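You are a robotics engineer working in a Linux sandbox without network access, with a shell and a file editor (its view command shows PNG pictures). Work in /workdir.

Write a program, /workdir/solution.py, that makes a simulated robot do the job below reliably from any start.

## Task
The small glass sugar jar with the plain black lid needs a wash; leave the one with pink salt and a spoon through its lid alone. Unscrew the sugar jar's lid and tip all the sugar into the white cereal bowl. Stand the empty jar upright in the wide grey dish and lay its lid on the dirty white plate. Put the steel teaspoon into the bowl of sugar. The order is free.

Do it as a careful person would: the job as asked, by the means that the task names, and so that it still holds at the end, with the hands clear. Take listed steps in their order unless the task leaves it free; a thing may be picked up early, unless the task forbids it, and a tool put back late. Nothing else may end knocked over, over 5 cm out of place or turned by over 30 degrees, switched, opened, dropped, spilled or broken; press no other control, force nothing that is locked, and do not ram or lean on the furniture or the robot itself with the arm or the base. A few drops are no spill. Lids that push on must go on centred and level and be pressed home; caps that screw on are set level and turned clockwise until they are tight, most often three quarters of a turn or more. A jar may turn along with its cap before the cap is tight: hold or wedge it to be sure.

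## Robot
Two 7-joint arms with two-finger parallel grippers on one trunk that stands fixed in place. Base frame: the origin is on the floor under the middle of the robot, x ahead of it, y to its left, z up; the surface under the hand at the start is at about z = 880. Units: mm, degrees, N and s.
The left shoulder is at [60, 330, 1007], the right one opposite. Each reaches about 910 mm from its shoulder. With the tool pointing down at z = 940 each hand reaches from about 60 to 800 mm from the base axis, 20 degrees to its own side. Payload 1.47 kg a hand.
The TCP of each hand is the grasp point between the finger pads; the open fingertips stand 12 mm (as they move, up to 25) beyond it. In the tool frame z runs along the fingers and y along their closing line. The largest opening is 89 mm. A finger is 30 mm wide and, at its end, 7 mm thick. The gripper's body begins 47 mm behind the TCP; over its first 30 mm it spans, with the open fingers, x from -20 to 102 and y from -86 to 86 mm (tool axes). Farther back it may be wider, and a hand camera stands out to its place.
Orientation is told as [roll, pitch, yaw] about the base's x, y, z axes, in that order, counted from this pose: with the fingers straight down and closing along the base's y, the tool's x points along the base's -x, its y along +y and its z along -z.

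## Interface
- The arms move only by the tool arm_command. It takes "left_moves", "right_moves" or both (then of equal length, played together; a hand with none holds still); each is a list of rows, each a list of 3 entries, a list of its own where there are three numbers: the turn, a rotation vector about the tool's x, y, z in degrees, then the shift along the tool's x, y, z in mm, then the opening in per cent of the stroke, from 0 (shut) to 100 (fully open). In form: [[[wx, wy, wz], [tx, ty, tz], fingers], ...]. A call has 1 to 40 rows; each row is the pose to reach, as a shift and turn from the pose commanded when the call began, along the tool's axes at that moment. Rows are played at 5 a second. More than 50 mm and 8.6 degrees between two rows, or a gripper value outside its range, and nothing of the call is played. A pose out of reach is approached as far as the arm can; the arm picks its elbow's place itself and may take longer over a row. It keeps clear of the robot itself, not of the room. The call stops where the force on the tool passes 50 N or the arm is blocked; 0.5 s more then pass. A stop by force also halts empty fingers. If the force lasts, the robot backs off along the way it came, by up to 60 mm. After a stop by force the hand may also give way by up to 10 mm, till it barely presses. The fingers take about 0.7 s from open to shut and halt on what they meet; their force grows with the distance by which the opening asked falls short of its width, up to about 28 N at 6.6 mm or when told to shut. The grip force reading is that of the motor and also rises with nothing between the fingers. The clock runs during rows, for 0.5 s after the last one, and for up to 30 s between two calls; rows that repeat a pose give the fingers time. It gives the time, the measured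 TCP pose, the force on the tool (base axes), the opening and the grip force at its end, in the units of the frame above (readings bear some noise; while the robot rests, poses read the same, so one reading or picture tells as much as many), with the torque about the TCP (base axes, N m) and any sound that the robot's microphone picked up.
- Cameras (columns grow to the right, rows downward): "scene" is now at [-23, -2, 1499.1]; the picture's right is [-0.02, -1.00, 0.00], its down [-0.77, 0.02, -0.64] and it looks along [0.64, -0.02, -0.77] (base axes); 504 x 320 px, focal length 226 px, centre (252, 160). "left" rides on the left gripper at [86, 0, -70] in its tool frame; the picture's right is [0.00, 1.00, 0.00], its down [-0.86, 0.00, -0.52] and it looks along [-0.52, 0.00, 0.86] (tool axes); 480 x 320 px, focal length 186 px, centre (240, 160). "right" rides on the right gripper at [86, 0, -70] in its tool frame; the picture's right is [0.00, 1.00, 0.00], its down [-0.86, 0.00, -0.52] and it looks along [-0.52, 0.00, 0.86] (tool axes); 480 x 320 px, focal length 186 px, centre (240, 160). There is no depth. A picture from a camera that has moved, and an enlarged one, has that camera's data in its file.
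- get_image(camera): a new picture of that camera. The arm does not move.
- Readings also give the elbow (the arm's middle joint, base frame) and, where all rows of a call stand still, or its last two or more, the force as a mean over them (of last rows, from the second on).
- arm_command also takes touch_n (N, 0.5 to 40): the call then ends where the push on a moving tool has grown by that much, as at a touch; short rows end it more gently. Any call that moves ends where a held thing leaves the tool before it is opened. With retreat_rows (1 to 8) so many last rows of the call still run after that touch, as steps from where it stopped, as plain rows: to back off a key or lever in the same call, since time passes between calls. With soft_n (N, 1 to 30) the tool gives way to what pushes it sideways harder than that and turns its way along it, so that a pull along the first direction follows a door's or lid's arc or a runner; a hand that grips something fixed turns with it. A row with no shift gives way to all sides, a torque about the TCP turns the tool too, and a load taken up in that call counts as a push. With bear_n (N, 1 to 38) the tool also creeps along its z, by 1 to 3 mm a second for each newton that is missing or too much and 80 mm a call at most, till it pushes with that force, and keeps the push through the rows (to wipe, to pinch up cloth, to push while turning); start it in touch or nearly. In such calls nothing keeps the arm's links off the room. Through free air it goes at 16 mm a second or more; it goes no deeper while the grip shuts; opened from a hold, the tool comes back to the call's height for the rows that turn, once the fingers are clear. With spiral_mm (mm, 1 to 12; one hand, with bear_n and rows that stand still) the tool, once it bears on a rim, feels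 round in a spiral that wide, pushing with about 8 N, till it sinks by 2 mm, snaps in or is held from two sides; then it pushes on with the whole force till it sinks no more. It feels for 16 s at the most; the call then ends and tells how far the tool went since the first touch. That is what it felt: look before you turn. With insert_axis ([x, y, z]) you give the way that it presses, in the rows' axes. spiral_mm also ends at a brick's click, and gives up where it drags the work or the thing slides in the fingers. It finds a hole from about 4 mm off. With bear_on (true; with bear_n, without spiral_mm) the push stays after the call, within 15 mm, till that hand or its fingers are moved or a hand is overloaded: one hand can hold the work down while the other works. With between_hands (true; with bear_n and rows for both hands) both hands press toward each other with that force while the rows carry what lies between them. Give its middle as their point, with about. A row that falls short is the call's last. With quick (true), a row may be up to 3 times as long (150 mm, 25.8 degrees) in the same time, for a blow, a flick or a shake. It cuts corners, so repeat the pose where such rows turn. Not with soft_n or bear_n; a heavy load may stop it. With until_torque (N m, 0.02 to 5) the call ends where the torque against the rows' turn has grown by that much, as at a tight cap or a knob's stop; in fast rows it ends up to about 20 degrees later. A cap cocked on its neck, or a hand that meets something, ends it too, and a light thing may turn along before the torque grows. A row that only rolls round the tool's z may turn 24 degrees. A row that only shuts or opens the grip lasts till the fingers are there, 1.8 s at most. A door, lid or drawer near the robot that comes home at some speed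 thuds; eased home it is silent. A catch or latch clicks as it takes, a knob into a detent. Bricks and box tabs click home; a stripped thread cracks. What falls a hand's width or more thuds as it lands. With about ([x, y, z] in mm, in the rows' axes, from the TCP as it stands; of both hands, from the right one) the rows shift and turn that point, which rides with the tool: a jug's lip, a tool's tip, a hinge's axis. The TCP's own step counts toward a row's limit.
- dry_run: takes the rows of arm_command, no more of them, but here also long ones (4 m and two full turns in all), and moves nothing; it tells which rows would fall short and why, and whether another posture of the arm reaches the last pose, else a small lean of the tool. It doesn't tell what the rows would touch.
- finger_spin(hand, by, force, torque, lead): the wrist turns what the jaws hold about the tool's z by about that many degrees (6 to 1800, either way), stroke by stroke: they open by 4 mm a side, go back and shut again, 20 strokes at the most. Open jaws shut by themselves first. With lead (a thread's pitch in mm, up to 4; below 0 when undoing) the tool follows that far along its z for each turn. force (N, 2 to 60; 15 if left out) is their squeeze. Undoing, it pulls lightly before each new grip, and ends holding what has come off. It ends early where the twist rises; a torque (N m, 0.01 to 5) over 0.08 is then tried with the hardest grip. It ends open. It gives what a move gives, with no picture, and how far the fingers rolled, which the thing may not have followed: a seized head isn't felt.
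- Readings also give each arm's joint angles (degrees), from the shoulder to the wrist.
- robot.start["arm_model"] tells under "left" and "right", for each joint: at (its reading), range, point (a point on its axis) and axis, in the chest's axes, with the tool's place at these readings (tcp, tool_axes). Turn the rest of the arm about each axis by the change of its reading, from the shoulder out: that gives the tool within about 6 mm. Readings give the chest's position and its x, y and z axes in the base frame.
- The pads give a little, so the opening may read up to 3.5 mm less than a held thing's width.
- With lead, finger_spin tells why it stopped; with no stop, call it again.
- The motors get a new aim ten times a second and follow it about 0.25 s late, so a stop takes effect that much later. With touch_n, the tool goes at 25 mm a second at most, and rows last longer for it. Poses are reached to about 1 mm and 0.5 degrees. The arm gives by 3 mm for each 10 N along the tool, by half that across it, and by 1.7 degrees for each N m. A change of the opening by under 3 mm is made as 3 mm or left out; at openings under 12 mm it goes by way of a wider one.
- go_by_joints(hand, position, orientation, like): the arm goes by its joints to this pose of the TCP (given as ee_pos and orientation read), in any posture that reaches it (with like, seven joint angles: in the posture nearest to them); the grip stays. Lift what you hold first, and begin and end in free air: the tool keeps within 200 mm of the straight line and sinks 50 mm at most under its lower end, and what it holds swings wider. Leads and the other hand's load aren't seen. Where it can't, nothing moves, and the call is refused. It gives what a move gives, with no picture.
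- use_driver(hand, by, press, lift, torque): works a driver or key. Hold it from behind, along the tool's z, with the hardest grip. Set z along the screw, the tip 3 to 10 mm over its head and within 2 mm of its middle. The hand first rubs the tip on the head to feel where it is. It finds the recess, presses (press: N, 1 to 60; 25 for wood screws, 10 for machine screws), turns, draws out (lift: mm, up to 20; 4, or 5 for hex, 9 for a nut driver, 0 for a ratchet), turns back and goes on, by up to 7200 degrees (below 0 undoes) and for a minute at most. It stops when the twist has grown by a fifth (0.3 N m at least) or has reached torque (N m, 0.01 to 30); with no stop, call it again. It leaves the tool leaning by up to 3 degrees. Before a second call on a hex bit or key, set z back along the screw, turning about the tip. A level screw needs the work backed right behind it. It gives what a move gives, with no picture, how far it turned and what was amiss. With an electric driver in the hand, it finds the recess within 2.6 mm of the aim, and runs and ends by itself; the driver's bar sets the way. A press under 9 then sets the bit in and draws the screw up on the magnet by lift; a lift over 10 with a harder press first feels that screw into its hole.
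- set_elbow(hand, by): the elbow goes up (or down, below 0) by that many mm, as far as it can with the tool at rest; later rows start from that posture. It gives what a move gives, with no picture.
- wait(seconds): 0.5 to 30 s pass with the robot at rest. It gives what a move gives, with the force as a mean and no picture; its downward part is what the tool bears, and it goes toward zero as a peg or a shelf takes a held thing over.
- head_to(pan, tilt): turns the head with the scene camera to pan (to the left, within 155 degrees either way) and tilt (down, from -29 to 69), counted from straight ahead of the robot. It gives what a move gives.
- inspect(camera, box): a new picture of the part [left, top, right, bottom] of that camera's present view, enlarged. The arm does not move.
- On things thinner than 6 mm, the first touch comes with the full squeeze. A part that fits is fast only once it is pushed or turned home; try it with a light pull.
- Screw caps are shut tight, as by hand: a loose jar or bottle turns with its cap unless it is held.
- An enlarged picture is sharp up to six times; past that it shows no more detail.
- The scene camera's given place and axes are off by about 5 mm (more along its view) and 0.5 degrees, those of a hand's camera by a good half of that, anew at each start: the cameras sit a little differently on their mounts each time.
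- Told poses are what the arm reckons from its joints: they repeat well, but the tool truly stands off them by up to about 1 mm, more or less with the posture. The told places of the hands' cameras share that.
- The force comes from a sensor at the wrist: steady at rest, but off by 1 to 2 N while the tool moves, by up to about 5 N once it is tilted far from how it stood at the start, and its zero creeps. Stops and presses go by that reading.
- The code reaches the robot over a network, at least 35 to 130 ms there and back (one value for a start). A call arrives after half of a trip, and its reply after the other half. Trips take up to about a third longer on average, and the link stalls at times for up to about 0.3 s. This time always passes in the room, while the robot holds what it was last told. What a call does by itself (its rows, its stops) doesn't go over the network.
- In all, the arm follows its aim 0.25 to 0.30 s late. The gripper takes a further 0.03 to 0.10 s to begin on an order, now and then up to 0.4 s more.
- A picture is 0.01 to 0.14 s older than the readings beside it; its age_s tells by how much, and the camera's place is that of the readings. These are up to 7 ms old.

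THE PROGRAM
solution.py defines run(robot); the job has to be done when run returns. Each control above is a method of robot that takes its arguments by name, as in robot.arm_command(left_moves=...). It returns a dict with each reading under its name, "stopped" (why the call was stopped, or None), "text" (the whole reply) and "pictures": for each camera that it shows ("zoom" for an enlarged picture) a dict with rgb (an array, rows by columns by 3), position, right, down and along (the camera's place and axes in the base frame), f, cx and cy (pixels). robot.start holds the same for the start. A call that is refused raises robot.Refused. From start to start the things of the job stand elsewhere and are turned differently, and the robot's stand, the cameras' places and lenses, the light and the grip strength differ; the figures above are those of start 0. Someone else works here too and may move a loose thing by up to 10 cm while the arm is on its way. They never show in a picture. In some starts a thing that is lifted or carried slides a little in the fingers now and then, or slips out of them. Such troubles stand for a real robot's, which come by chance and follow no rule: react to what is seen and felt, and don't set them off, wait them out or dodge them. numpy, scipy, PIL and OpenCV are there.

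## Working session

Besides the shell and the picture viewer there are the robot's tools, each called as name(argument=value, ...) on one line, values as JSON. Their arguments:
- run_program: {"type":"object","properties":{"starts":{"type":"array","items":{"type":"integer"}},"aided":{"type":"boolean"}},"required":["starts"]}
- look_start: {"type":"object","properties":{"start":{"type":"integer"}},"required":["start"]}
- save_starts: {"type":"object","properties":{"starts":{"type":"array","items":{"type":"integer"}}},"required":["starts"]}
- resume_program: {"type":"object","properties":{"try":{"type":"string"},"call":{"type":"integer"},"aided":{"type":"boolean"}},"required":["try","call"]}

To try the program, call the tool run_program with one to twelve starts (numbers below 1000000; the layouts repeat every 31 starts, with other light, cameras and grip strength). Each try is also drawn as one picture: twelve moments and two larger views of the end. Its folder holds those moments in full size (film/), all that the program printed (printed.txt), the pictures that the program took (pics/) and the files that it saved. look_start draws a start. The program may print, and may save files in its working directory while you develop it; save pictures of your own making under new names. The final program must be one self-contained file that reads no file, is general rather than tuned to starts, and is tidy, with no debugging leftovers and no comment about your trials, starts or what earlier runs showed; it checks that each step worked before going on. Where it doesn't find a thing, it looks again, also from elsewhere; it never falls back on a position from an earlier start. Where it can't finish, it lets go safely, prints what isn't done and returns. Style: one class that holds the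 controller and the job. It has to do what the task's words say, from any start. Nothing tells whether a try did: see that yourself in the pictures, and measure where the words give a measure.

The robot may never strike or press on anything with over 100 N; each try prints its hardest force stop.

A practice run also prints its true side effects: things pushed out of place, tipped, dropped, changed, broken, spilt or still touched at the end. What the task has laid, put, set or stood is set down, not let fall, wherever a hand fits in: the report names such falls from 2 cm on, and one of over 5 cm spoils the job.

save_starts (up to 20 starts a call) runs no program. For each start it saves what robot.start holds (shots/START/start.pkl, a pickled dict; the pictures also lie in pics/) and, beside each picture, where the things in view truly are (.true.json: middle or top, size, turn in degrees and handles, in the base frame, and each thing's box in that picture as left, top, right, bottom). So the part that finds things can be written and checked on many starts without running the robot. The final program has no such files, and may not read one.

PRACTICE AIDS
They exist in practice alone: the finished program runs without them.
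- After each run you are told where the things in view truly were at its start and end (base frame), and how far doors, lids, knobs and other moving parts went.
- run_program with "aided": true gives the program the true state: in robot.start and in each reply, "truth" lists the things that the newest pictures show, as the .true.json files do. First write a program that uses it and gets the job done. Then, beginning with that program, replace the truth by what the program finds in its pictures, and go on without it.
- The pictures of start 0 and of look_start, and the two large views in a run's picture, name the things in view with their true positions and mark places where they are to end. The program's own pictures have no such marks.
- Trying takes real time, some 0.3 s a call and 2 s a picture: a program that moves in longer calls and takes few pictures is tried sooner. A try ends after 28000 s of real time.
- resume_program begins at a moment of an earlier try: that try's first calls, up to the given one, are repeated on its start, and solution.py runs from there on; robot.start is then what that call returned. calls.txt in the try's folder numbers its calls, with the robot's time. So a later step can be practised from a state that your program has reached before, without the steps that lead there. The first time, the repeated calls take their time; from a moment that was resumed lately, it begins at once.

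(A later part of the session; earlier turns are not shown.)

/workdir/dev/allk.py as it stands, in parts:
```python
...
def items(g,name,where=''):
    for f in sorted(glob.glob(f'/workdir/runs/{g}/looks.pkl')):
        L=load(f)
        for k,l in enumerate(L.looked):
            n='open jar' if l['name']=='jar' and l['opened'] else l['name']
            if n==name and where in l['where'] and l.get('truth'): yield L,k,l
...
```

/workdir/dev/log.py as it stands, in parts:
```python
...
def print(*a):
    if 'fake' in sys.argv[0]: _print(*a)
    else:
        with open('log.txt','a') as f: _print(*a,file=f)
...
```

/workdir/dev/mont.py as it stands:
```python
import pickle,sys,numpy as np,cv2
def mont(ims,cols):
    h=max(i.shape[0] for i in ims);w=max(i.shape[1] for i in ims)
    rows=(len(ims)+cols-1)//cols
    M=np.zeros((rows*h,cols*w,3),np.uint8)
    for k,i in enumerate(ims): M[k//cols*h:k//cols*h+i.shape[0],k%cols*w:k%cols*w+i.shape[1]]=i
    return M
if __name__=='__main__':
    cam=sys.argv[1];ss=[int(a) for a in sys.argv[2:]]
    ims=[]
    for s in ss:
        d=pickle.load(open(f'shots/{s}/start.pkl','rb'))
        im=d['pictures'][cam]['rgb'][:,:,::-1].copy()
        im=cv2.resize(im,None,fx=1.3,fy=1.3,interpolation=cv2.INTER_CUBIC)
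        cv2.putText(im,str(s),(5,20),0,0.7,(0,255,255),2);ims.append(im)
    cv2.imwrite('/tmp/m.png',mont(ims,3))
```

```bash
cd /workdir && cat src/e_job.py
```

```text
    # ------------------------------------------------------------------ plans

    def toward(self, hand, place):
        return bearing(place - self.arms[hand].points[0])

    def jar_load(self, grip, width=JAR_WIDTH):
        """The jar as it lies in the hand, with room for it to slide down: its axis and its balls, in tool axes."""
        axis = facing(0.0, grip[0])[2]
        foot = along(JAR_DEPTH) - grip[1] * axis
        edge = foot + (9 - SLIDE) * axis + 25 * level(np.arange(0, 360, 45)) @ facing(0.0, grip[0])
        balls = np.r_[np.c_[foot + along([12, 46, 80], axis), [36] * 3], np.c_[edge, [10] * 8]]
        return SimpleNamespace(name="jar", grip=grip, axis=axis, foot=foot, width=width, balls=balls)

    def lid_load(self, width):
        return SimpleNamespace(name="lid", width=width, balls=np.c_[24 * level(np.arange(0, 360, 60)) + along(10), [12] * 6])

    def plan_side(self, hand, grip, foot, placing=False, favour=None, near=None):
        """Plan to take the jar from the side at foot(), or to stand it there."""
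        def script(heading, back):
            tool = facing(heading, grip[0])
            tcp = foot() + along(grip[1]) - JAR_DEPTH * tool[..., 2]
            above = tcp + along(2 * LIFT if placing else LIFT)
            poses = [(tcp - along(back, level(heading)) + along(110), tool), (tcp, tool), (above, tool)]
            cost = ((back - 60) / 40) ** 2 + (0 if favour is None else ((heading - favour) / 60) ** 4)
            return poses[::-1] if placing else poses, cost

        ahead = self.toward(hand, foot())
        ranges = [(ahead - 85, ahead + 85), (10, 80)]
        if placing:
            return self.plan(hand, script, ranges, ("jar", "counter", "dish"), near=near, load=self.jar_load(grip))
        return self.plan(hand, script, ranges, ("jar",), near=near)

    def plan_twist(self, hand, hold):
        """Plan the strokes on the lid, with the camera turned away from the holding hand."""
        def script(first, span, back):
            last, top = np.minimum(first + span, 50), self.at["jar"] + along(LID_TOP + 0 * first)
            begin, end = facing(hold.values[0] + first, 90), facing(hold.values[0] + last, 90)
            above = top + along(100) - along(back, level(self.toward(hand, self.at["jar"])))
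            poses = [(above, begin), (top + along(35), begin), (top, begin), (top, end), (top + along(40), end)]
            return poses, ((100 - last + first) / 18) ** 2 + (back / 30) ** 2

        return self.plan(hand, script, [(-50, 0), (50, 110), (0, 70)], touch=("jar",), partner=hold.keys[1])

    def plan_lid(self, hand, placing=False, **scene):
        """Plan to take the loose lid from above, or to lay it on the plate."""
        def script(heading, lean, short):
            tool = facing(heading, 90 - lean)
            tcp = place() - along(short, level(ahead))
            poses = [(tcp + along(100) - along(30, level(ahead)), tool), (tcp + along(LIFT), tool), (tcp, tool)]
            return [poses[1], poses[2], poses[1], poses[0]] if placing else poses, (lean / 5) ** 2 + (short / 8) ** 2

        def place():
            return self.at["plate"] + along(SHAPES["plate"][3] + LID_GRIP) if placing else self.at["lid"] + along(LID_GRIP + 2)

        ahead = self.toward(hand, place())
        return self.plan(hand, script, [(ahead - 150, ahead + 150), (-14, 14), (0, 20 * placing)],
                         ("counter", "plate", "lid"), load=self.lid_load(JAR_WIDTH) if placing else None, **scene)

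    def plan_pour(self, hand, **scene):
        """Plan to roll the jar over the bowl till it stands on its head."""
        load = self.jar_load(HIGH_GRIP)
        mouth = along(JAR_DEPTH) + (JAR_HEIGHT - HIGH_GRIP[1]) * load.axis

        def script(heading, way, last_pitch, drift, lift):
            poses = []
            for roll, height in ((0, 210), (45, 198), (90, 152), (112, 142), (134, 146), (156, 152), (178, 152)):
                pitch = HIGH_GRIP[0] + (last_pitch - HIGH_GRIP[0]) * max(0, roll / 90 - 1)
                tool = facing(heading + drift * roll / 180, pitch, np.where(way < 0, -roll, roll))
                place = self.at["bowl"] + along(height + lift * roll / 180) - 28 * (tool @ load.axis) * (1, 1, 0)
                poses.append((place - tool @ mouth, tool))
            return poses, ((last_pitch + 4) / 5) ** 2 + (drift / 25) ** 2 + (lift / 15) ** 2

        ahead = self.toward(hand, self.at["bowl"])
        return self.plan(hand, script, [(ahead - 85, ahead + 85), (-1, 1), (-8, 12), (-40, 40), (0, 30)],
                         opening=JAR_WIDTH, load=load, **scene)

    def plan_pinch(self, hand, flip):
        """Plan to pinch the spoon's handle, the camera over its head (flip 0) or its end (180)."""
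        def script(lean, sway, behind):
            heading = self.spoon_heading + flip
            tool = turn(along(sway, level(heading))) @ facing(heading, 90 - lean)
            tip = self.at["spoon"] - along(behind, level(self.spoon_heading))
            rise = 1 + 16 * np.abs(tool[..., 2, 0]) + 10 * np.abs(tool[..., 2, 1])
            tcp = tip + along(rise) - 25 * tool[..., 2]
            poses = [(tcp - 40 * tool[..., 2] + along(50), tool), (tcp, tool), (tcp + along(LIFT), tool)]
            return poses, (lean / 10) ** 2 + (sway / 4) ** 2 + ((behind - 12) / 6) ** 2

        return self.plan(hand, script, [(-40, 40), (-16, 16), (-6, 22)], opening=SPOON_OPENING, touch=("counter",))

    def spoon_load(self, pinch):
        """The spoon as it lies in the hand: its axes, its head and its balls, in tool axes."""
        tcp, tool = pinch.poses()[1]
        points = (self.at["spoon"] + along(5) + along([50, 0, -60], level(self.spoon_heading)) - tcp) @ tool
        return SimpleNamespace(name="spoon", axes=tool.T @ turn(along(self.spoon_heading)), head=points[0],
                               width=6.0, balls=np.c_[points, [14] * 3])

    def plan_dip(self, hand, load, **scene):
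        """Plan to lower the spoon, head first, till it lies in the sugar and leans on the rim."""
        def script(heading, slope):
            tool = turn(along(heading)) @ turn(along(slope, np.array([0, 1, 0]))) @ load.axes.T
            tcp = self.at["bowl"] + along(SHAPES["bowl"][3] + 12) + 10 * level(heading) - tool @ load.head
            poses = [(tcp + along(70), tool), (tcp, tool), (tcp - 50 * tool[..., 2] + along(60), tool)]
            return poses, ((slope - 38) / 5) ** 2

        return self.plan(hand, script, [(-180, 180), (35, 50)], ("counter", "bowl"), SPOON_OPENING, load=load, **scene)

    def plan_unscrewing(self, foot):
        """The best way to share holding and twisting between the hands, were the jar at foot."""
        options, kept = [], self.at["jar"]
        self.at["jar"] = foot
        for holder in sorted(HANDS, key=lambda hand: -apart(self.at["plate"], self.arms[hand].points[0])):
            turner = OTHER[holder]
            hold = self.plan_side(holder, LOW_GRIP, lambda: self.at["jar"], favour=self.toward(turner, foot))
            twist = self.plan_twist(turner, hold)
            lay = self.plan_lid(turner, placing=True, near=twist.keys[-1], partner=hold.keys[1])
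            options.append(SimpleNamespace(hold=hold, cost=max(hold.cost, twist.cost, lay.cost)))
            if options[-1].cost < GOOD:
                break
        self.at["jar"] = kept
        return cheapest(options)

    def plan_carry(self, goal, grips):
        """The best hand and grip to carry the jar to goal()."""
        options = []
        for grip in grips:
            for hand in HANDS:
                take = self.plan_side(hand, grip, lambda: self.at["jar"])
                put = self.plan_side(hand, grip, goal, placing=True, near=take.keys[-1])
                options.append(SimpleNamespace(hand=hand, grip=grip, cost=max(take.cost, put.cost)))
            if cheapest(options).cost < GOOD:
                break
        return cheapest(options)

    def free_spots(self):
        """Bare places between the things on the counter, those handiest for both arms first."""
        spots = self.spots
        gaps = [apart(spots, place) - SHAPES[name][1] for name, place in self.at.items() if name in SHAPES and name != "jar"]
        gap = np.min(gaps + [self.room(spots + along(10))], 0)
        reach = np.array([apart(spots, self.arms[hand].points[0]) for hand in HANDS])
        cost = np.sum(((reach - 530) / 70) ** 2, 0) + (np.maximum(0, 140 - gap) / 25) ** 2
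        chosen = []
        for spot in spots[np.argsort(cost)][gap[np.argsort(cost)] > 60]:
            if len(chosen) < 5 and all(apart(spot, other) > 55 for other in chosen):
                chosen.append(spot)
        return chosen

    # ------------------------------------------------------------------ handling

    def approach(self, name, planner):
        """Go to a plan's first pose and look again; plan anew if the thing is no longer there."""
        for _ in range(6):
            plan = planner()
            if plan.cost > BEARABLE:
                raise RuntimeError(f"the {plan.hand} hand has no safe way to the {name or 'jar'}")
            if not (self.travel(plan.hand, plan.first) and self.in_reach(plan.hand, plan.way() + plan.poses())):
                self.refused.append((plan.hand, plan.keys[-1]))
                continue
            self.move(plan.hand, *(plan.way()[1:] or plan.poses()[:1]), step=25)
            if name is None or not self.has_moved(name):
                return plan
        raise RuntimeError(f"the {plan.hand} hand did not get to the {name or 'jar'}")

    def close_in(self, name, plan, index, short=0.0):
        """Go to a plan's key pose, or so far short over it, in stages, keeping an eye on the thing."""
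        for _ in range(6):
            tcp, tool = plan.poses()[index]
            stages = between(self.aim[plan.hand], (tcp + along(short), tool), 45, 30)
            self.move(plan.hand, stages[0])
            if self.has_moved(name, [plan.hand], refine=False):
                raise RuntimeError(f"the {name} was moved")
            if len(stages) == 1:
                break
        return plan.poses()

    def alone(self, plan):
        """Get the other arm out of a plan's way."""
        self.park(OTHER[plan.hand])
        return plan

    def hold_jar(self, hand, grip, **wishes):
        """Close a hand round the standing jar."""
        self.release(hand)
        plan = self.approach("jar", lambda: self.plan_side(hand, grip, lambda: self.at["jar"], **wishes))
        self.move(hand, self.close_in("jar", plan, 1)[1])
        self.grip(hand, "jar", JAR_WIDTH - 6, JAR_WIDTH + 5)
        self.centre_jar(hand)
        return plan

    def centre_jar(self, hand):
        """The jar stands midway between the fingers that are shut on it."""
        tcp, tool = self.pose(hand)
        self.at["jar"][:2] += ((tcp - self.at["jar"]) @ tool[:, 1]) * tool[:2, 1]

    def lift_jar(self, hand, grip):
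        plan = self.hold_jar(hand, grip)
        above = plan.poses()[2]
        self.held[hand], self.came_from = self.jar_load(grip), self.at.pop("jar")
        self.move(hand, above)

    def set_down(self, hand, above, down):
        """Lower what a hand holds from one pose to about the other, till it touches, and let go of it."""
        self.move(hand, above)
        if not self.move(hand, (down[0] - along(12), down[1]), step=4, touch=3.5):
            raise RuntimeError(f"the {self.held[hand].name} found nothing to rest on")
        self.release(hand)

    def stand_jar(self, hand, name, foot):
        grip = self.held[hand].grip
        plan = self.approach(name, lambda: self.plan_side(hand, grip, foot, placing=True))
        if self.poured and self.grains_in_jar(hand) > 0.25:
            print("Some sugar is still in the jar.")
            self.poured = self.pours >= POURS
        above, down, away = plan.poses()
        self.set_down(hand, above, down)
        self.at["jar"], self.doubt["jar"] = foot().copy(), MOVED
        self.move(hand, away)
        self.has_moved("jar", [hand])

    def dish_floor(self):
        return self.at["dish"] + along(SHAPES["dish"][3])

    def carry_jar(self, carry, name, foot):
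        self.park(OTHER[carry.hand])
        self.lift_jar(carry.hand, carry.grip)
        self.stand_jar(carry.hand, name, foot)

    def bring_jar_near(self):
        """Give a plan for unscrewing, first moving the jar if both hands cannot work on it where it is."""
        best = self.plan_unscrewing(self.at["jar"])
        if best.cost < 1.5 * GOOD:
            return best
        move = None
        for spot in self.free_spots():
            there = self.plan_unscrewing(spot)
            if there.cost < best.cost - 5:
                carry = self.plan_carry(spot.copy, CARRY_GRIPS)
                if carry.cost < min(best.cost, BEARABLE):
                    best, move = there, (carry, None, spot.copy)
            if best.cost < GOOD:
                break
        if move:
            self.carry_jar(*move)
        return best

    # ------------------------------------------------------------------ steps of the job

    def unscrew(self):
        shared = self.bring_jar_near()
        holder = shared.hold.hand
        turner = OTHER[holder]
        self.park(turner)
        hold = self.hold_jar(holder, LOW_GRIP, favour=self.toward(turner, self.at["jar"]), near=shared.hold.first)
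        hold.keys[1] = self.joints(holder)
        twist = self.approach(None, lambda: self.plan_twist(turner, hold))
        self.move(turner, twist.poses()[1])
        self.has_moved("jar", [turner])
        self.centre_jar(holder)
        _, near, (top, begin), (_, end), away = twist.poses()
        rise = THREAD_PITCH * turn_between(begin, end)[2] / 360
        self.move(turner, near)
        at_rest = self.force(turner)[2]
        for stroke in range(12):
            grip = top + along(min(stroke * rise, 3))
            self.move(turner, (grip, begin), step=20, angle=20)
            width = self.grip(turner, "lid", JAR_WIDTH - 4, JAR_WIDTH + 7)
            self.move(turner, (grip + along(rise), end), angle=8)
            if self.comes_off(turner, at_rest):
                break
            self.release(turner)
        else:
            raise RuntimeError("the lid did not come off")
        self.held[turner] = self.lid_load(width)
        self.opened = True
        self.move(turner, away, step=10)
        self.lay_lid(turner)
        self.release(holder)
        self.move(holder, hold.poses()[0])

    def comes_off(self, hand, at_rest):
        """Pull lightly at the lid, a little at a time; ease off again if it holds."""
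        start = self.aim[hand]
        for _ in range(4):
            self.shift(hand, along(4))
            if at_rest - self.force(hand)[2] > 3:
                self.move(hand, start)
                return False
        return True

    def lay_lid(self, hand):
        above, down, *away = self.approach("plate", lambda: self.plan_lid(hand, placing=True)).poses()
        self.set_down(hand, above, down)
        self.at["lid"], self.doubt["lid"] = down[0] - along(LID_GRIP), MOVED
        self.move(hand, *away)
        self.has_moved("lid", [hand])
        self.park(hand)

    def fetch_lid(self):
        def best_grip():
            options = [self.plan_lid(hand) for hand in HANDS]
            for take in options:
                take.cost = max(take.cost, self.plan_lid(take.hand, placing=True, near=take.keys[1]).cost)
            return self.alone(cheapest(options))

        plan = self.approach("lid", best_grip)
        hand = plan.hand
        self.release(hand)
        _, above, down = self.close_in("lid", plan, 1)
        self.move(hand, above, down)
        self.held[hand] = self.lid_load(self.grip(hand, "lid", JAR_WIDTH - 4, JAR_WIDTH + 7))
        del self.at["lid"]
        self.move(hand, above)

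    def fetch_open_jar(self):
        options = []
        for hand in HANDS:
            take = self.plan_side(hand, HIGH_GRIP, lambda: self.at["jar"])
            tip = self.plan_pour(hand, near=take.keys[-1])
            put = self.plan_side(hand, HIGH_GRIP, self.dish_floor, placing=True, near=tip.keys[0])
            options.append(SimpleNamespace(hand=hand, cost=max(take.cost, tip.cost) + min(put.cost, 2 * GOOD) / 3))
        self.lift_jar(self.alone(cheapest(options)).hand, HIGH_GRIP)

    def pour(self, hand):
        plan = self.approach("bowl", lambda: self.plan_pour(hand))
        poses = plan.poses()
        self.move(hand, *poses[:3])
        if self.has_moved("bowl"):
            return self.move(hand, *poses[1::-1])
        poses = plan.poses()
        self.move(hand, *poses[2:], angle=3)
        self.shake(hand)
        self.move(hand, *poses[-2::-1])
        self.poured, self.pours = True, self.pours + 1

    def go_on_with_jar(self, hand):
        """Pour from the held jar or stand it in the dish; where this hand or this grip won't do, put it aside."""
        grip = self.held[hand].grip
        if self.poured and self.plan_side(hand, grip, self.dish_floor, placing=True).cost < 2 * GOOD:
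            self.stand_jar(hand, "dish", self.dish_floor)
        elif self.opened and not self.poured and grip == HIGH_GRIP and self.plan_pour(hand).cost < BEARABLE:
            self.pour(hand)
        else:
            self.stand_jar_aside(hand)

    def stand_jar_aside(self, hand):
        """Stand the jar on the counter: where it came from if it is still near there, else at a handy place."""
        spots = [self.came_from] if apart(self.came_from, self.aim[hand][0]) < 60 else []
        self.stand_jar(hand, None, (spots + self.free_spots() + [self.came_from])[0].copy)

    def shake(self, hand):
        tcp, tool = self.aim[hand]
        self.move(hand, *[(tcp + along(12), tool), (tcp, tool)] * 3, (tcp, tool), (tcp, tool))

    def put_jar_in_dish(self):
        self.carry_jar(self.plan_carry(self.dish_floor, CARRY_GRIPS), "dish", self.dish_floor)

    def fetch_spoon(self):
        def best_pinch():
            options = [self.plan_pinch(hand, flip) for hand in HANDS for flip in (0, 180)]
            for pinch in options:
                if pinch.cost < BEARABLE:
                    dip = self.plan_dip(pinch.hand, self.spoon_load(pinch), near=pinch.keys[-1])
                    pinch.cost = max(pinch.cost, dip.cost)
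            return self.alone(cheapest(options))

        for hand in HANDS:
            self.park(hand)
        pinch = self.approach("spoon", best_pinch)
        hand = pinch.hand
        self.release(hand, SPOON_OPENING)
        _, down, away = self.close_in("spoon", pinch, 1, short=18)
        self.move(hand, (down[0] + along(12), down[1]))
        if self.move(hand, (down[0] - along(4), down[1]), step=3, touch=3):
            self.shift(hand, along(1.5))
        self.grip(hand, "spoon", 1.5, 14)
        self.held[hand] = self.spoon_load(pinch)
        del self.at["spoon"]
        self.move(hand, away)

    def dip_spoon(self, hand):
        plan = self.approach("bowl", lambda: self.plan_dip(hand, self.held[hand]))
        above, down, away = plan.poses()
        self.move(hand, above, (down[0] + along(20), down[1]))
        self.move(hand, down, step=4, touch=2.5)
        self.release(hand, SPOON_OPENING)
        self.move(hand, away)
        self.release(hand)
        self.dipped = self.handle_in_bowl(self.snap(hand), plan.values[0] + 180) > 0.45

    # ------------------------------------------------------------------ the whole job

    def lies_in(self, name, vessel, slack):
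        return name in self.at and vessel in self.at and apart(self.at[name], self.at[vessel]) < slack

    def undone(self):
        tasks = {"the lid is not unscrewed": self.opened,
                 "the lid is not on the plate": self.lies_in("lid", "plate", 50),
                 "the sugar is not in the bowl": self.poured,
                 "the jar is not in the dish": self.poured and self.lies_in("jar", "dish", 40),
                 "the spoon is not in the bowl": self.dipped}
        return [task for task, done in tasks.items() if not done]

    def next_step(self):
        """What to do next, or None if it is time to look round."""
        for hand, held in self.held.items():
            if held:
                return partial({"lid": self.lay_lid, "spoon": self.dip_spoon, "jar": self.go_on_with_jar}[held.name], hand)
        if not self.opened:
            return self.unscrew
        if not self.lies_in("lid", "plate", 50):
            return self.fetch_lid
        if not self.poured:
            return self.fetch_open_jar
        if not self.lies_in("jar", "dish", 40):
            return self.put_jar_in_dish
        return self.fetch_spoon if "spoon" in self.at else None

    def back_off(self):
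        """Open the empty hands and draw them up and away from the counter."""
        for hand in sorted(HANDS, key=lambda hand: self.aim[hand][1][2, 2]):
            tcp, tool = self.aim[hand]
            if self.held[hand] or tcp[2] > COUNTER + 200:
                continue
            self.release(hand, STROKE if self.state[f"{hand}_width"] > SPOON_OPENING + 5 else SPOON_OPENING)
            with suppress(RuntimeError):
                self.shift(hand, along(50) - 15 * tool[:, 2])
                self.shift(hand, along(40) - 30 * level(self.toward(hand, tcp)))

    def let_go(self, hand):
        """Put down what a hand still holds, without doing more of the job."""
        if self.held[hand].name == "jar":
            return self.stand_jar_aside(hand)
        self.shift(hand, along(COUNTER - self.aim[hand][0][2]), step=5, touch=3)
        self.release(hand, self.state[f"{hand}_width"] + 20)

    def run(self):
        troubles = Counter()
        for _ in range(ROUNDS):
            try:
                self.survey()
                if not self.undone():
                    return
                for _ in range(8):
                    step = self.next_step()
                    if step is None:
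                        break
                    step()
            except RuntimeError as trouble:
                print(f"Trouble: {trouble}.")
                self.back_off()
                troubles[str(trouble)] += 1
                if max(troubles.values()) > 3:
                    break
        for hand in HANDS:
            with suppress(RuntimeError):
                if self.held[hand]:
                    self.let_go(hand)
                self.back_off()
                self.park(hand)
        print(f"Not done: {', '.join(self.undone()) or 'the last check'}.")


def run(robot):
    Job(robot).run()
```

```bash
cd /workdir && cat src/b_model.py src/c_move.py; cat dev/looks.py | head -60
```

```text
    # ------------------------------------------------------------------ model of the arms

    def arm_model(self, hand):
        model = self.state["arm_model"][hand]
        axes, chest = np.array(self.state["chest axes"]).T, np.array(self.state["chest position"])
        spin = np.array(model["axis"]) @ axes.T
        spin /= np.linalg.norm(spin, axis=1, keepdims=True)
        return SimpleNamespace(zero=np.array(model["at"]), range=np.array(model["range"]), axes=spin,
                               points=np.array(model["point"]) @ axes.T + chest,
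                               cross=np.array([np.cross(np.eye(3), axis) for axis in spin]),
                               tcp=axes @ model["tcp"] + chest, tool=axes @ np.array(model["tool_axes"]).T)

    def forward(self, hand, joints):
        """TCP, tool axes, joint points and joint axes for each row of joint angles."""
        arm = self.arms[hand]
        angles = np.radians(np.atleast_2d(joints) - arm.zero)[..., None, None]
        spin, shift = np.tile(np.eye(3), (len(angles), 1, 1)), 0.0
        points, axes = np.empty((2, len(angles), 7, 3))
        for j, cross in enumerate(arm.cross):
            points[:, j], axes[:, j] = spin @ arm.points[j] + shift, spin @ arm.axes[j]
            spin = spin @ (np.eye(3) + np.sin(angles[:, j]) * cross + (1 - np.cos(angles[:, j])) * (cross @ cross))
            shift = points[:, j] - spin @ arm.points[j]
        return spin @ arm.tcp + shift, spin @ arm.tool, points, axes

    def inverse(self, hand, joints, pose, steps):
        """Go toward a pose with the least joint motion, as the arm does in its rows."""
        limits = self.arms[hand].range
        for _ in range(steps):
            tcp, tool, points, axes = self.forward(hand, joints)
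            error = np.c_[pose[0] - tcp, 250 * np.radians(turn_between(tool, pose[1]))]
            jacobian = np.concatenate([np.cross(axes, tcp[:, None] - points), 250 * axes], 2)
            normal = jacobian.transpose(0, 2, 1) @ jacobian + 150 * np.eye(6)
            change = np.degrees(jacobian @ np.linalg.solve(normal, error[..., None]))[..., 0]
            change /= np.maximum(1, np.abs(change).max(1, keepdims=True) / 25)
            joints = np.clip(joints + change, limits[:, 0] + 3, limits[:, 1] - 3)
        return joints

    def balls(self, hand, joints, opening, load=None):
        """Centres and radii of the balls that stand for arm, hand, fingers and load, in that order."""
        tcp, tool, points, axes = self.forward(hand, joints)
        finger = FINGER_BALLS + (0, opening / 2, 0, 0)
        local = np.vstack([HAND_BALLS, finger, finger * (1, -1, 1, 1)] + ([load.balls] if load else []))
        shoulder, upper, elbow, wrist = (points[:, j] for j in (0, 2, 3, 5))
        forearm = axes[:, 4] * np.sum(axes[:, 4] * (wrist - elbow), 1, keepdims=True)
        arm = [wrist - share * forearm + SIDE[hand] * aside * axes[:, 5] for share, aside, _ in FOREARM_BALLS] + [elbow]
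        arm += [shoulder + share * (upper - shoulder) for share in (0.9, 0.6, 0.3)]
        centres = np.concatenate([np.stack(arm, 1), tcp[:, None] + local[:, :3] @ tool.transpose(0, 2, 1)], 1)
        return centres, np.r_[ARM_RADII, local[:, 3]]

    def crowding(self, hand, joints, opening, load=None, touch=(), partner=None, margin=10):
        """Cost of postures: for joints near their limits and for coming near things or the robot.

        touch names what the fingers are meant to come near. partner is the posture that the other
        arm will have, if not its present one.
        """
        centres, radii = self.balls(hand, joints, opening, load)
        index = np.arange(len(radii))
        in_arm, in_fingers = index < len(ARM_RADII), index >= len(ARM_RADII) + len(HAND_BALLS)
        margin = np.maximum(margin, 18 * in_arm)
        height = centres[..., 2] - COUNTER

        def squeeze(gap, name=None):
            depth = np.maximum(0, 1 - (gap - radii) / margin)
            return 20 * np.sum(depth ** 2 * ~(in_fingers & (name in touch)), 1)

        cost = np.sum((np.maximum(0, np.maximum(JOINT_LOW - joints, joints - JOINT_HIGH)) / 3) ** 2, -1)
        cost = cost + squeeze(height, "counter")
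        for name, place in self.at.items():
            if name in SHAPES and not (load and name == load.name):
                floor, rim, top, bottom = SHAPES[name]
                out, over = apart(centres, place), centres[..., 2] - place[2]
                share = np.clip((out - floor) / (rim - floor), 0, 1)
                wall = (over - bottom - (top - bottom) * share) * np.cos(np.arctan2(top - bottom, rim - floor))
                edge = np.hypot(out - rim, np.maximum(0, over - top))
                cost += squeeze(np.where((out < rim) & (over < top + rim - out), np.minimum(wall, edge), edge), name)
        cost += np.minimum(0.3 * squeeze(self.room(centres)), 0.5 * BEARABLE)

        other = OTHER[hand]
        others, sizes = self.balls(other, self.joints(other) if partner is None else partner, STROKE)
        bases = [(*self.arms[side].points[0] - along(drop), 72) for side in HANDS for drop in (0, 100)]
        body = np.vstack([np.c_[others[0], sizes], TRUNK_BALLS, bases])
        gaps = np.sqrt(np.maximum(0, np.sum(centres ** 2, -1)[..., None] - 2 * centres @ body[:, :3].T
                                  + np.sum(body[:, :3] ** 2, -1))) - body[:, 3]
        gaps[:, len(ARM_RADII) - 3:len(ARM_RADII), -len(bases):] = np.inf
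        gaps[:, ~in_arm, :len(ARM_RADII)] -= 15
        gaps[:, ~in_arm, len(ARM_RADII):len(sizes)] += 25
        return cost + squeeze(gaps.min(2) - 25)

    def plan(self, hand, script, ranges, touch=(), opening=STROKE, near=None, load=None, partner=None):
        """Search for the values of a script, and the posture, with which the arm best follows it.

        script(*values) gives key poses and a cost of its own. The arm comes from the posture near.
        With a load, the way there is planned too: low over the counter, so that little can happen
        if the load slips. The plan has a cost, the values, the posture at each key pose, and the
        functions way() and poses(), which give the poses for things as they then stand.
        """
        near = self.joints(hand) if near is None else near
        origin = [part[0] for part in self.forward(hand, near)[:2]]

        def course(*values):
            if load is None:
                poses, cost = script(*values)
                return [], poses, cost
            poses, cost = script(*values[:-2])
            return self.way(origin, poses[0], *values[-2:]), poses, cost + (values[-2] / 50) ** 2 + (values[-1] / 100) ** 2

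        low, high = np.array(ranges + ([(0, 140), (-160, 160)] if load else []), float).T
        count, best = 900, None
        values = self.random.uniform(low, high, (count, len(low)))
        if load:
            joints = near + self.random.normal(size=(count, 7)) * self.random.uniform(0, 50, (count, 1))
        else:
            joints = self.random.uniform((-60, -40, -110, 50, -130, -70, -130), (60, 80, 110, 140, 130, 110, 130), (count, 7))
            joints[:, 0] -= SIDE[hand] * self.toward(hand, script(*values.T)[0][0][0])
            joints[:60] = near
        for spread in (0.5, 0.25, 0.1, 0):
            way, poses, cost = course(*values.T)
            path = way + poses
            joints = self.inverse(hand, joints, path[0], 16 if best is None else 6)
            cost = cost + np.sum(((joints - near) / (40 if load else 100)) ** 2, 1) + np.sum((joints[:, ::2] / 150) ** 2, 1)
            cost += GOOD * np.exp(-(joints[:, 1] / 4) ** 2)  # With the upper arm upright, the posture is ambiguous.
            keys, worst = [], 0.0
            for index, (last, key) in enumerate(zip(path[:1] + path, path)):
                for pose in between(last, key, 60, 22):
                    before, joints = joints, self.inverse(hand, joints, pose, 2)
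                    tcp, tool = self.forward(hand, joints)[:2]
                    miss = np.linalg.norm(np.c_[tcp - pose[0], 4 * turn_between(tool, pose[1])], axis=1)
                    jerk = np.maximum(0, np.abs(joints - before).max(1) - 28)
                    rising, arrived = load and index < 2, index > len(way)
                    crowd = 0 if rising else self.crowding(hand, joints, opening, load, touch * arrived, partner)
                    worst = np.maximum(worst, crowd + np.maximum(0, miss - 2) ** 2 + (jerk / 3) ** 2)
                keys.append(joints)
            cost += worst
            for other_hand, posture in self.refused:
                cost += 2 * BEARABLE * (other_hand == hand) * (np.abs(keys - posture).max(2).min(0) < 12)
            order = np.argsort(cost)[:20]
            if best is None or cost[order[0]] < best.cost:
                best = SimpleNamespace(hand=hand, cost=cost[order[0]], values=values[order[0]], first=keys[0][order[0]],
                                       keys=[key[order[0]] for key in keys[len(way):]])
            parents = np.repeat(order, 10)
            joints = keys[0][parents] + spread * 60 * self.random.normal(size=(len(parents), 7))
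            values = values[parents] + spread * (high - low) / 4 * self.random.normal(size=(len(parents), len(low)))
            values = np.clip(values, low, high)
        best.way, best.poses = (lambda: course(*best.values)[0]), (lambda: course(*best.values)[1])
        return best

    @staticmethod
    def way(start, end, rise, bend):
        """Poses on the way from start to end: it rises by so many mm, pauses, and bends aside by so many."""
        begin = start[0] + along(rise)
        finish = end[0] + along(np.maximum(0, begin[..., 2] - end[0][..., 2]))
        middle = (begin + finish) / 2 + along(bend * np.minimum(1, apart(begin, finish) / 200), level(bearing(finish - begin) + 90))
        halfway = turn(turn_between(start[1], end[1]) / 2) @ start[1]
        return [tuple(start), (begin, start[1]), (begin, start[1]), (middle, halfway), (finish, end[1])]

    def route(self, hand, goal):
        """Postures that lead to the goal through free air."""
        start, shares = self.joints(hand), np.linspace(0, 1, 7)[1:, None]

        def cost(vias):
            ends = np.concatenate([np.tile(start, (len(vias), 1, 1)), vias, np.tile(goal, (len(vias), 1, 1))], 1)
            legs = np.diff(ends, axis=1)
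            joints = (ends[:, :-1, None] + shares * legs[:, :, None]).reshape(-1, 7)
            each = self.crowding(hand, joints, self.opening[hand], margin=30)
            return each.reshape(len(vias), -1).mean(1) + np.sum(legs ** 2, (1, 2)) / 4000

        vias = start + np.array([[1 / 3], [2 / 3]]) * (goal - start)
        if self.held[hand] or cost(vias[None])[0] < 0.5 + np.sum((goal - start) ** 2) / 12000:
            return [goal]
        for spread in (35, 30, 25, 20, 15, 12, 10, 8, 6, 4):
            trials = vias + spread * (self.random.normal(size=(120, 1, 7)) + 0.6 * self.random.normal(size=(120, 2, 7)))
            trials = np.concatenate([vias[None], np.clip(trials, JOINT_LOW, JOINT_HIGH)])
            vias = trials[np.argmin(cost(trials))]
        return [*vias, goal]

    # ------------------------------------------------------------------ moving

    def note(self, reply):
        self.state.update(reply)
        return reply

    def pose(self, hand):
        tool = Rotation.from_euler("xyz", self.state[f"{hand}_orientation"], degrees=True).as_matrix() @ TOOL_DOWN
        return np.array(self.state[f"{hand}_ee_pos"]), tool

    def joints(self, hand):
        return np.array(self.state[f"{hand}_joint angles"])

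    def force(self, hand):
        return np.array(self.state[f"{hand}_ft_force"])

    def off_posture(self, hand, goal):
        """How far the arm's parts are from where they would be in a posture."""
        centres = self.balls(hand, np.array([self.joints(hand), goal]), STROKE)[0]
        return np.linalg.norm(centres[0] - centres[1], axis=1).max()

    def travel(self, hand, goal):
        """Go to a posture by the joints, in short steps so that the arm keeps to the planned way. Says if it got there."""
        for _ in range(3):
            if self.off_posture(hand, goal) < 20 or all(self.swing(hand, via) for via in self.route(hand, goal)):
                return True
        return False

    def swing(self, hand, goal):
        start = self.joints(hand)
        count = int(np.abs(goal - start).max() // (15 if self.held[hand] else 45)) + 1
        for joints in np.linspace(start, goal, count + 1)[1:]:
            tcp, tool = (part[0] for part in self.forward(hand, joints)[:2])
            angles = Rotation.from_matrix(tool @ TOOL_DOWN).as_euler("xyz", degrees=True)
            try:
                reply = self.note(self.robot.go_by_joints(hand=hand, position=tcp.tolist(), orientation=angles.tolist(),
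                                                          like=joints.tolist()))
            except self.robot.Refused:
                return False
            self.settle(hand, (tcp, tool), reply)
            if reply["stopped"]:
                raise RuntimeError(f"the {hand} arm was stopped: {reply['stopped']}")
            if self.off_posture(hand, joints) > 50:
                return False
        return True

    def settle(self, hand, target, reply):
        """Keep track of the commanded pose, from which rows count, and of what the hand holds."""
        tcp, tool = self.pose(hand)
        short = np.linalg.norm(tcp - target[0]) > 8 or np.linalg.norm(turn_between(tool, target[1])) > 4
        self.aim[hand] = (tcp, tool) if reply["stopped"] or short else target
        if self.held[hand] and self.state[f"{hand}_width"] < self.held[hand].width - 5:
            self.lose_hold(hand)
        return short

    def lose_hold(self, hand):
        """The fingers have closed further than they should: take note of what became of their load."""
        held, width = self.held[hand], self.note(self.robot.wait(seconds=1))[f"{hand}_width"]
        if held.name == "jar" and width > NECK_WIDTH - 5:
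            self.held[hand] = self.jar_load((held.grip[0], NECK_GRIP), NECK_WIDTH)
            raise RuntimeError(f"the jar slid down in the {hand} hand")
        self.held[hand] = None
        self.at[held.name], self.doubt[held.name] = np.r_[self.pose(hand)[0][:2], COUNTER], LOST
        raise RuntimeError(f"the {held.name} slipped out of the {hand} hand")

    def rows(self, hand, poses):
        (origin, axes), last, rows = self.aim[hand], 0.0, []
        for tcp, tool in poses:
            spin = turn_between(axes, tool) @ axes
            last = spin if np.linalg.norm(spin - last) < 180 else spin * (1 - 360 / np.linalg.norm(spin))
            rows.append([last.tolist(), ((tcp - origin) @ axes).tolist(), 100 * self.opening[hand] / STROKE])
        return {f"{hand}_moves": rows}

    def in_reach(self, hand, poses):
        """Ask the robot whether it could follow these poses."""
        path = [pose for last, key in zip([self.aim[hand]] + poses, poses) for pose in between(last, key, 150, 45)]
        return not any("fall short" in key for key in self.robot.dry_run(**self.rows(hand, path[:40])))

    def move(self, hand, *poses, step=20, angle=7, touch=None):
        """Go straight from pose to pose. With touch (N) the move may end early: says if it did."""
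        path = [pose for last, key in zip((self.aim[hand],) + poses, poses) for pose in between(last, key, step, angle)]
        options = {"touch_n": touch} if touch else {}
        for first in range(0, len(path), 40):
            part = path[first:first + 40]
            reply = self.note(self.robot.arm_command(**self.rows(hand, part), **options))
            short = self.settle(hand, part[-1], reply)
            if reply["stopped"] and touch:
                return True
            if reply["stopped"] or short:
                self.refused.append((hand, self.joints(hand)))
                raise RuntimeError(f"the {hand} hand fell short: {reply['stopped'] or 'out of reach'}")
        return False

    def shift(self, hand, offset, **options):
        return self.move(hand, (self.aim[hand][0] + offset, self.aim[hand][1]), **options)

    def fingers(self, hand, opening):
        """Drive the fingers to an opening and give the width at which they halt."""
        self.opening[hand] = opening
        self.settle(hand, self.aim[hand], self.note(self.robot.arm_command(**self.rows(hand, [self.aim[hand]]))))
        return self.state[f"{hand}_width"]

    def grip(self, hand, name, least, most):
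        width = self.fingers(hand, 0.0)
        if not least < width < most:
            raise RuntimeError(f"the {hand} hand missed the {name}")
        return width

    def release(self, hand, opening=STROKE):
        self.held[hand] = None
        self.fingers(hand, opening)

    def park(self, hand):
        """Take a hand high up and out of the way on its own side, with its camera turned to the work."""
        if not self.travel(hand, np.array([-68 - 0.6 * SIDE[hand] * self.ahead, -15, 0, 92, 66, 128, -95])):
            raise RuntimeError(f"the {hand} arm could not get out of the way")

    def overhead_posture(self, hand, aside):
        """The hand high over the work and looking down, so many degrees toward its own side."""
        return np.array([-SIDE[hand] * self.toward(hand, self.middle) - aside, -35, 0, 108, 0, 57, 0])
import sys,pickle,glob,time,re;sys.path[:0]=['/workdir','/workdir/dev']
import solution as S
from solution import *
from mont import mont
class load:
    def __init__(s,f):
        d=pickle.load(open(f if f.endswith('.pkl') else f'/workdir/runs/{f}/looks.pkl','rb'));s.__dict__.update(d);s.cache={};s.name=f.replace('/looks.pkl','').split('/')[-1]
        s.job=S.Job(SimpleNamespace(start=dict(d['start'],pictures={})))
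    def view(s,i):
        if i not in s.cache:
            p=s.pics[i];j=s.job;j.state.update(p['state']);j.held={h:v and SimpleNamespace(**v) for h,v in p['held'].items()}
            rgb=cv2.imdecode(p['png'],1);v=j.view(dict(p['pic'],rgb=rgb),p['cam']);v.rgb=rgb;v.cam=p['cam'];s.cache[i]=v
        return s.cache[i]
    def h0(s,k):
        P=[l for l in s.looked[:k] if l['name']=='spoon' and l.get('truth')];return P[-1]['truth']['yaw'] if P else 0
    def find(s,k,prior=True):
        l=s.looked[k];V=[s.view(i) for i in l['ids']];s.job.opened=l['opened'];s.job.at=dict(l['at']) if prior else {};s.job.doubt=l.get('doubt') or {n:5 for n in s.job.at};s.job.spoon_heading=l.get('h0',s.h0(k));return s.job.find(l['name'],V,l['centre'],l['span'])
def overlay(v):
    im=v.rgb[:,:,::-1].copy();m=(v.layers[...,3]==1).astype(np.uint8)
    cv2.drawContours(im,cv2.findContours(m,cv2.RETR_LIST,cv2.CHAIN_APPROX_NONE)[0],-1,(0,0,255),1);return im
def ring(im,j,v,name,p,col,heading=0):
    if name=='spoon': X=p+along(8)+along(np.linspace(-70,70,15),level(heading))
    else: X=p+along(LOOKS[name][0][0][1])+LOOKS[name][0][0][0]*level(np.arange(0,360,10.))
    for u in j.project(v,X):
        if abs(u).max()<5000: cv2.circle(im,tuple(int(x+.5) for x in u),1,col,-1)
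if __name__=='__main__':  # looks.py cols run:k run:k ...
    ims=[]
    for a in sys.argv[2:]:
        r,k=a.split(':');L=load(r);l=L.looked[int(k)];f=L.find(int(k));n='open jar' if l['name']=='jar' and l['opened'] else l['name']
        for i in l['ids']:
            v=L.view(i);im=overlay(v);ring(im,L.job,v,n,f.place,(0,255,0),f.heading)
            if l.get('truth'): ring(im,L.job,v,n,np.r_[l['truth']['centre'][:2],f.place[2]],(255,0,255),l['truth']['yaw'])
            cv2.putText(im,f'{a} {n} {f.score:.2f}',(3,14),0,.5,(0,255,255));ims.append(im)
    cv2.imwrite('/tmp/m.png',mont(ims,int(sys.argv[1])))
```

```bash
cd /workdir && ls runs/019_start67/pics | grep png | tail -42 | tr '\n' ' '; cd dev && python looks.py 3 019_start67:34 019_start67:43 && echo ok
```

```text
176_scene.png 177_left.png 178_right.png 181_right.png 183_right.png 201_scene.png 202_zoom.png 203_left.png 204_right.png 209_scene.png 210_left.png 211_right.png 214_right.png 216_right.png 228_scene.png 229_zoom.png 230_left.png 231_right.png 236_scene.png 237_left.png 238_right.png 245_scene.png 246_zoom.png 247_left.png 248_right.png 253_scene.png 254_left.png 255_right.png 262_scene.png 263_zoom.png 264_left.png 265_right.png 270_scene.png 271_left.png 272_right.png 279_scene.png 280_zoom.png 281_left.png 282_right.png 287_scene.png 288_left.png 289_right.png ok
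```

View /tmp/m.png

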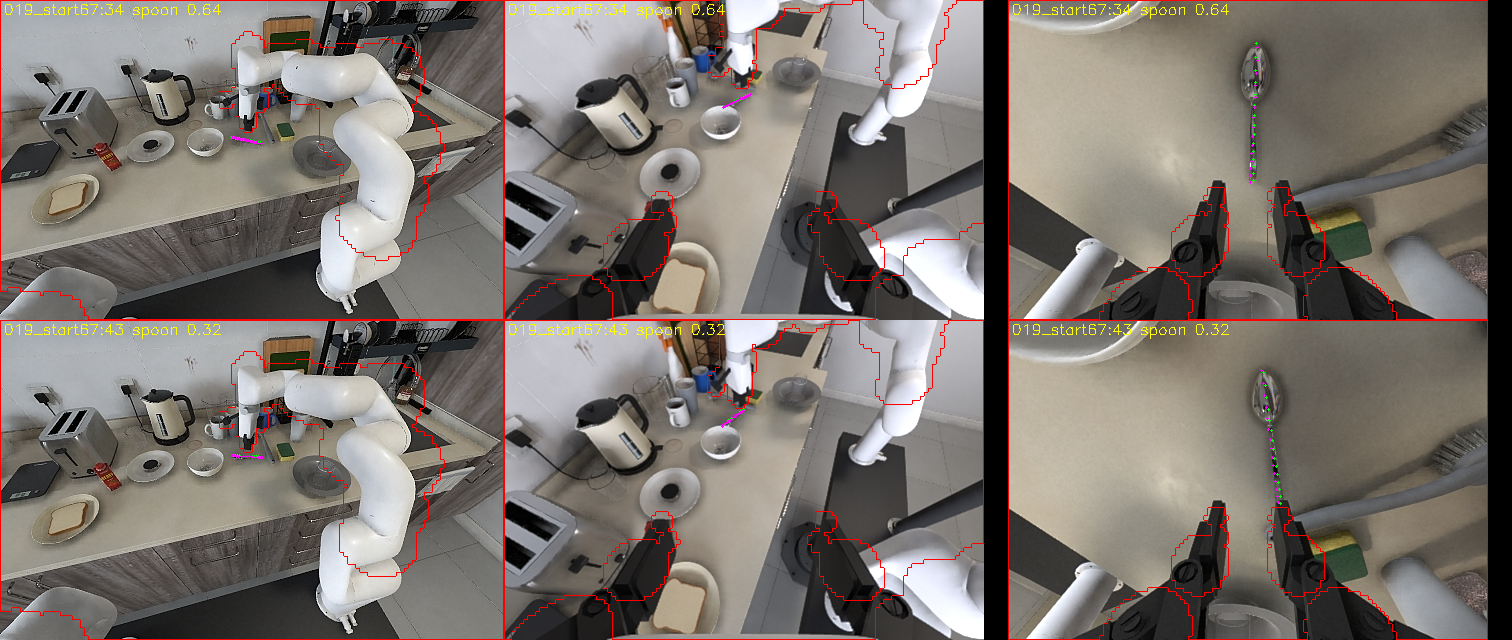

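```bash
cd /workdir && sed -n 176,192p runs/019_start67/log.txt | cut -c1-200; sed -n 222,236p runs/019_start67/log.txt | cut -c1-200; cat runs/019_start67/printed.txt | tail; cat dev/build.py; cat dev/devlog.py 2>/dev/null | head -120
```

```text
      find 27 spoon fetch_spoon/close_in [702.4, -149.2, 880.0] 30.0 score 0.62 shown 0.77 off 0.7 0.5s
        true spoon err [2.4, -2.2] 1.0 score 0.62 shown 0.77 27 fetch_spoon/close_in
    216.9 fetch_spoon right [692.2, -154.7, 918.6] F [0.4, -0.1, 0.0] T [0.0, 0.06, 0.0] w 29.5 0.0 
    218.8 fetch_spoon right [692.3, -154.5, 905.1] F [-0.4, -0.1, 0.3] T [-0.02, 0.0, -0.01] w 29.5 0.0 touch
    219.6 shift right [692.3, -154.9, 906.2] F [0.1, -0.2, -0.7] T [0.03, 0.04, -0.01] w 29.5 0.1 
    220.8 grip right [692.3, -154.7, 906.9] F [0.2, -0.2, -0.1] T [0.04, 0.06, 0.0] w 7.2 27.5 
        inhand spoon [10.0, -0.2, 19.5] 4 7.2
    221.8 fetch_spoon right [692.1, -155.6, 929.2] F [-0.2, 0.3, -0.3] T [-0.05, -0.01, -0.02] w 7.2 28.0 
      plan plan_dip right cost 1.7 [-179.8, 39.0, 60.7, -17.2] [27, 24, 8, 98, -46, 34, -113] 0.9s
!! stopped 224.3 stopped in row 6 (right hand): the held thing left the tool; the commanded pose is now the measured one
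        inhand spoon [-53.9, -23.9, 104.8] 155 0.0
        inhand spoon [-54.6, -23.0, 105.8] 150 0.0
Trouble: the spoon slipped out of the right hand.
    227.0 release right [691.6, -147.3, 992.3] F [0.3, -0.3, -0.1] T [0.05, 0.05, -0.01] w 30.0 0.1 
    228.7 shift right [690.9, -146.7, 1057.7] F [0.3, -0.3, -0.1] T [0.05, 0.07, -0.02] w 30.0 0.1 
    230.1 shift right [661.8, -155.6, 1097.9] F [0.2, -0.1, -0.1] T [0.01, 0.03, 0.0] w 30.0 0.1 
      route right 1 [95]
    253.5 close_in right [634.3, -174.4, 924.2] F [0.4, -0.1, -0.3] T [0.02, 0.06, 0.01] w 30.0 0.1 
      find 36 spoon fetch_spoon/close_in [644.1, -158.0, 880.0] 59.8 score 0.68 shown 0.80 off 6.7 0.5s
        true spoon err [6.1, 7.0] 1.8 score 0.68 shown 0.80 36 fetch_spoon/close_in
    255.0 fetch_spoon right [634.0, -174.5, 918.1] F [0.3, -0.3, -0.3] T [0.02, 0.06, 0.0] w 30.0 0.1 
    257.0 fetch_spoon right [634.1, -174.1, 904.8] F [-0.2, 0.1, 0.0] T [-0.01, 0.0, -0.01] w 30.0 0.0 touch
    257.8 shift right [634.2, -174.5, 906.0] F [0.1, 0.2, -0.3] T [-0.04, 0.03, -0.02] w 30.0 0.0 
!! stopped 259.0 stopped in row 1 (right hand): the held thing left the tool; the commanded pose is now the measured one
    259.0 grip right [634.1, -174.6, 906.2] F [0.0, -0.1, 0.1] T [0.01, 0.02, -0.01] w 0.0 23.1 
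Trouble: the right hand missed the spoon.
!! MOVED spoon [647.0, -168.0, 885.0] [661.0, -176.0, 885.0] 173 t 260.0 hand dist before [788, 26] after [788, 26] ['run', 'back_off', 'release', 'g', 'fingers']
    260.0 release right [634.2, -174.1, 906.8] F [0.1, 0.1, 1.4] T [0.04, 0.0, 0.0] w 30.0 0.1 
    261.4 shift right [634.0, -174.5, 971.5] F [0.4, -0.1, 0.1] T [0.01, 0.07, -0.01] w 30.0 0.1 
    262.6 shift right [604.8, -182.9, 1010.9] F [0.4, -0.3, -0.6] T [0.02, 0.09, 0.0] w 30.0 0.0 
      route right 1 [81]
      find 37 bowl survey [625.8, 12.2, 880.0]  score 1.21 shown 3.00 off 0.2 0.1s
import sys
src=''.join(open(f'/workdir/src/{n}.py').read() for n in('a_head','b_model','c_move','d_see','e_job'))
for x in sys.argv[1:]: src+='\n\n'+open(f'/workdir/dev/{x}.py').read()
open('/workdir/solution.py','w').write(src)
```

```bash
cd /workdir && grep -h "find .* spoon" runs/01[6-9]_*/log.txt | awk '{for(i=1;i<=NF;i++) if($i=="score") print $4, $(i+1)}' | python -c "
import sys,collections,numpy as np
d=collections.defaultdict(list)
for l in sys.stdin:
    a,b=l.split();d[a].append(float(b))
for k,v in d.items(): print(k,len(v),np.round(np.percentile(v,[0,5,10,25,50,75,100]),2), sorted(v)[:10])
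"; cat dev/log.py | head -100
```

```text
survey 65 [0.39 0.52 0.6  0.68 0.74 0.78 1.19] [0.39, 0.41, 0.48, 0.51, 0.57, 0.58, 0.6, 0.6, 0.61, 0.61]
fetch_spoon/approach 59 [0.32 0.35 0.43 0.61 0.88 1.06 1.18] [0.32, 0.34, 0.35, 0.35, 0.35, 0.41, 0.43, 0.46, 0.47, 0.47]
fetch_spoon/close_in 109 [0.19 0.26 0.29 0.46 0.61 0.72 0.89] [0.19, 0.22, 0.23, 0.25, 0.25, 0.26, 0.26, 0.26, 0.27, 0.28]
import time,sys,traceback,pickle
_print=print
def print(*a):
    if 'fake' in sys.argv[0]: _print(*a)
    else:
        with open('log.txt','a') as f: _print(*a,file=f)
def P(*a): print(*[np.round(x,1).tolist() if isinstance(x,(np.ndarray,float,np.floating)) else x for x in a])
def _wrap(name,after):
    f=getattr(Job,name)
    def g(s,*a,**k):
        t=time.process_time();r=f(s,*a,**k);after(s,r,time.process_time()-t,*a,**k);return r
    setattr(Job,name,g)
_wrap('plan',lambda s,r,t,*a,**k:P('      plan',a[1].__qualname__.split('.')[1],a[0],'cost',r.cost,r.values,r.keys[1].round().astype(int),'%.1fs'%t))
_wrap('route',lambda s,r,t,*a,**k:P('      route',a[0],len(r),[int(np.abs(x).max()) for x in np.diff([s.joints(a[0])]+r,axis=0)]))
def _sw(s,r,t,h,g):
    if not r: P('!! swing failed' if abs(s.joints(h)[1])>6 else '      swing failed',h,s.joints(h),g,s.state.get('text','')[:0])
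_wrap('swing',_sw)
def _mv(s,r,t,h,*a,**k):
    d=s.state;P('   ',d['time_s'],sys._getframe(2).f_code.co_name,h,d[h+'_ee_pos'],'F',d[h+'_ft_force'],'T',d[h+'_ft_torque'],'w',d[h+'_width'],d[h+'_grip_force'],'touch' if r is True else '')
_wrap('move',_mv);_wrap('fingers',_mv)
_wrap('in_reach',lambda s,r,t,h,p: r or P('!! dry run refused',h,s.state['time_s'],[v for k,v in s.robot.dry_run(**s.rows(h,p)).items() if 'short' in k]))
_wrap('approach',lambda s,r,t,n,p:P('      use',f'{n}/{r.hand[0]}:{r.cost:.0f}',r.values,r.keys[1].round().astype(int)))
SEEN=set();PICS=[];LOOKED=[];REPLIES=[]
def _vw(s,r,t,pic,cam):
    r.id=len(PICS);PICS.append(dict(pic={k:v for k,v in pic.items() if k!='rgb'},png=cv2.imencode('.png',pic['rgb'])[1],cam=cam,state={k:v for k,v in s.state.items() if k.startswith(('left','right','time'))},held={h:v and dict(vars(v)) for h,v in s.held.items()}))
_wrap('view',_vw)
def _fd(s,r,t,name,views,centre,span):
    where='/'.join(f.name for f in traceback.extract_stack() if f.name in('survey','close_in','approach','unscrew','pour','hold_jar','stand_jar','lay_lid','fetch_lid','fetch_spoon','dip_spoon'))
    LOOKED.append(dict(name=name,ids=[v.id for v in views],centre=np.array(centre),span=span,opened=s.opened,where=where,place=r.place,score=r.score,heading=r.heading,h0=s.spoon_heading,doubt=dict(s.doubt),at={k:v.copy() for k,v in s.at.items()}))
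    P('      find',len(LOOKED)-1,name,where,r.place,r.heading if name=='spoon' else '','score %.2f shown %.2f'%(r.score,r.shown),'off',apart(r.place,centre),'%.1fs'%t)
_wrap('find',_fd)
_hb=Job.handle_in_bowl
def _hb2(s,v,h):
    r=_hb(s,v,h);LOOKED.append(dict(name='handle',ids=[v.id],where='handle',opened=True,at={k:v.copy() for k,v in s.at.items()},heading=h));P('!! handle %.2f'%r,'controls',['%.2f'%_hb(s,v,h+d) for d in(45,-45)],'pic',v.id);return r
Job.handle_in_bowl=_hb2
_wrap('grains_in_jar',lambda s,r,t,h:P('!! grains %.2f'%r if r>.12 else '      grains %.2f'%r))
def _nt(s,r,t,d):
    if d.get('stopped') and 'as much as was asked' not in d['stopped']: P('!! stopped',s.state['time_s'],d['stopped'])
    for k in d:
        if k not in s.robot.start and k not in('stopped','text','truth') and d[k] and 'mean force' not in k and 'allow' not in k and 'stopped' not in k and (k,str(d[k])) not in SEEN: SEEN.add((k,str(d[k])));P('!! key',s.state['time_s'],k,d[k])
_wrap('note',_nt)
class Spy:
    def __init__(s,r): s.r=r;s.n=0;s.t=time.time()
    def __getattr__(s,k):
        v=getattr(s.r,k)
        if k in('start','Refused'): return v
        def f(**a):
            s.n+=1
            if s.n>1200 or time.time()-s.t>2400: raise SystemError('too long')
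            d=v(**a)
            if k in('get_image','inspect'): REPLIES.append({'truth':d.get('truth')})
            return d
        return f
def run(robot):
    job=None
    try: job=Job(Spy(robot));job.run();P('Done',job.state['time_s'])
    except Exception as e:
        print(traceback.format_exc());print('!! CRASH',repr(e));_print('CRASH',repr(e))
    pickle.dump(dict(pics=PICS,looked=LOOKED,start={k:v for k,v in robot.start.items() if k!='pictures'},clutter=job and job.clutter is not None and job.clutter.sum(0).astype(np.uint8)),open('looks.pkl','wb'))
```

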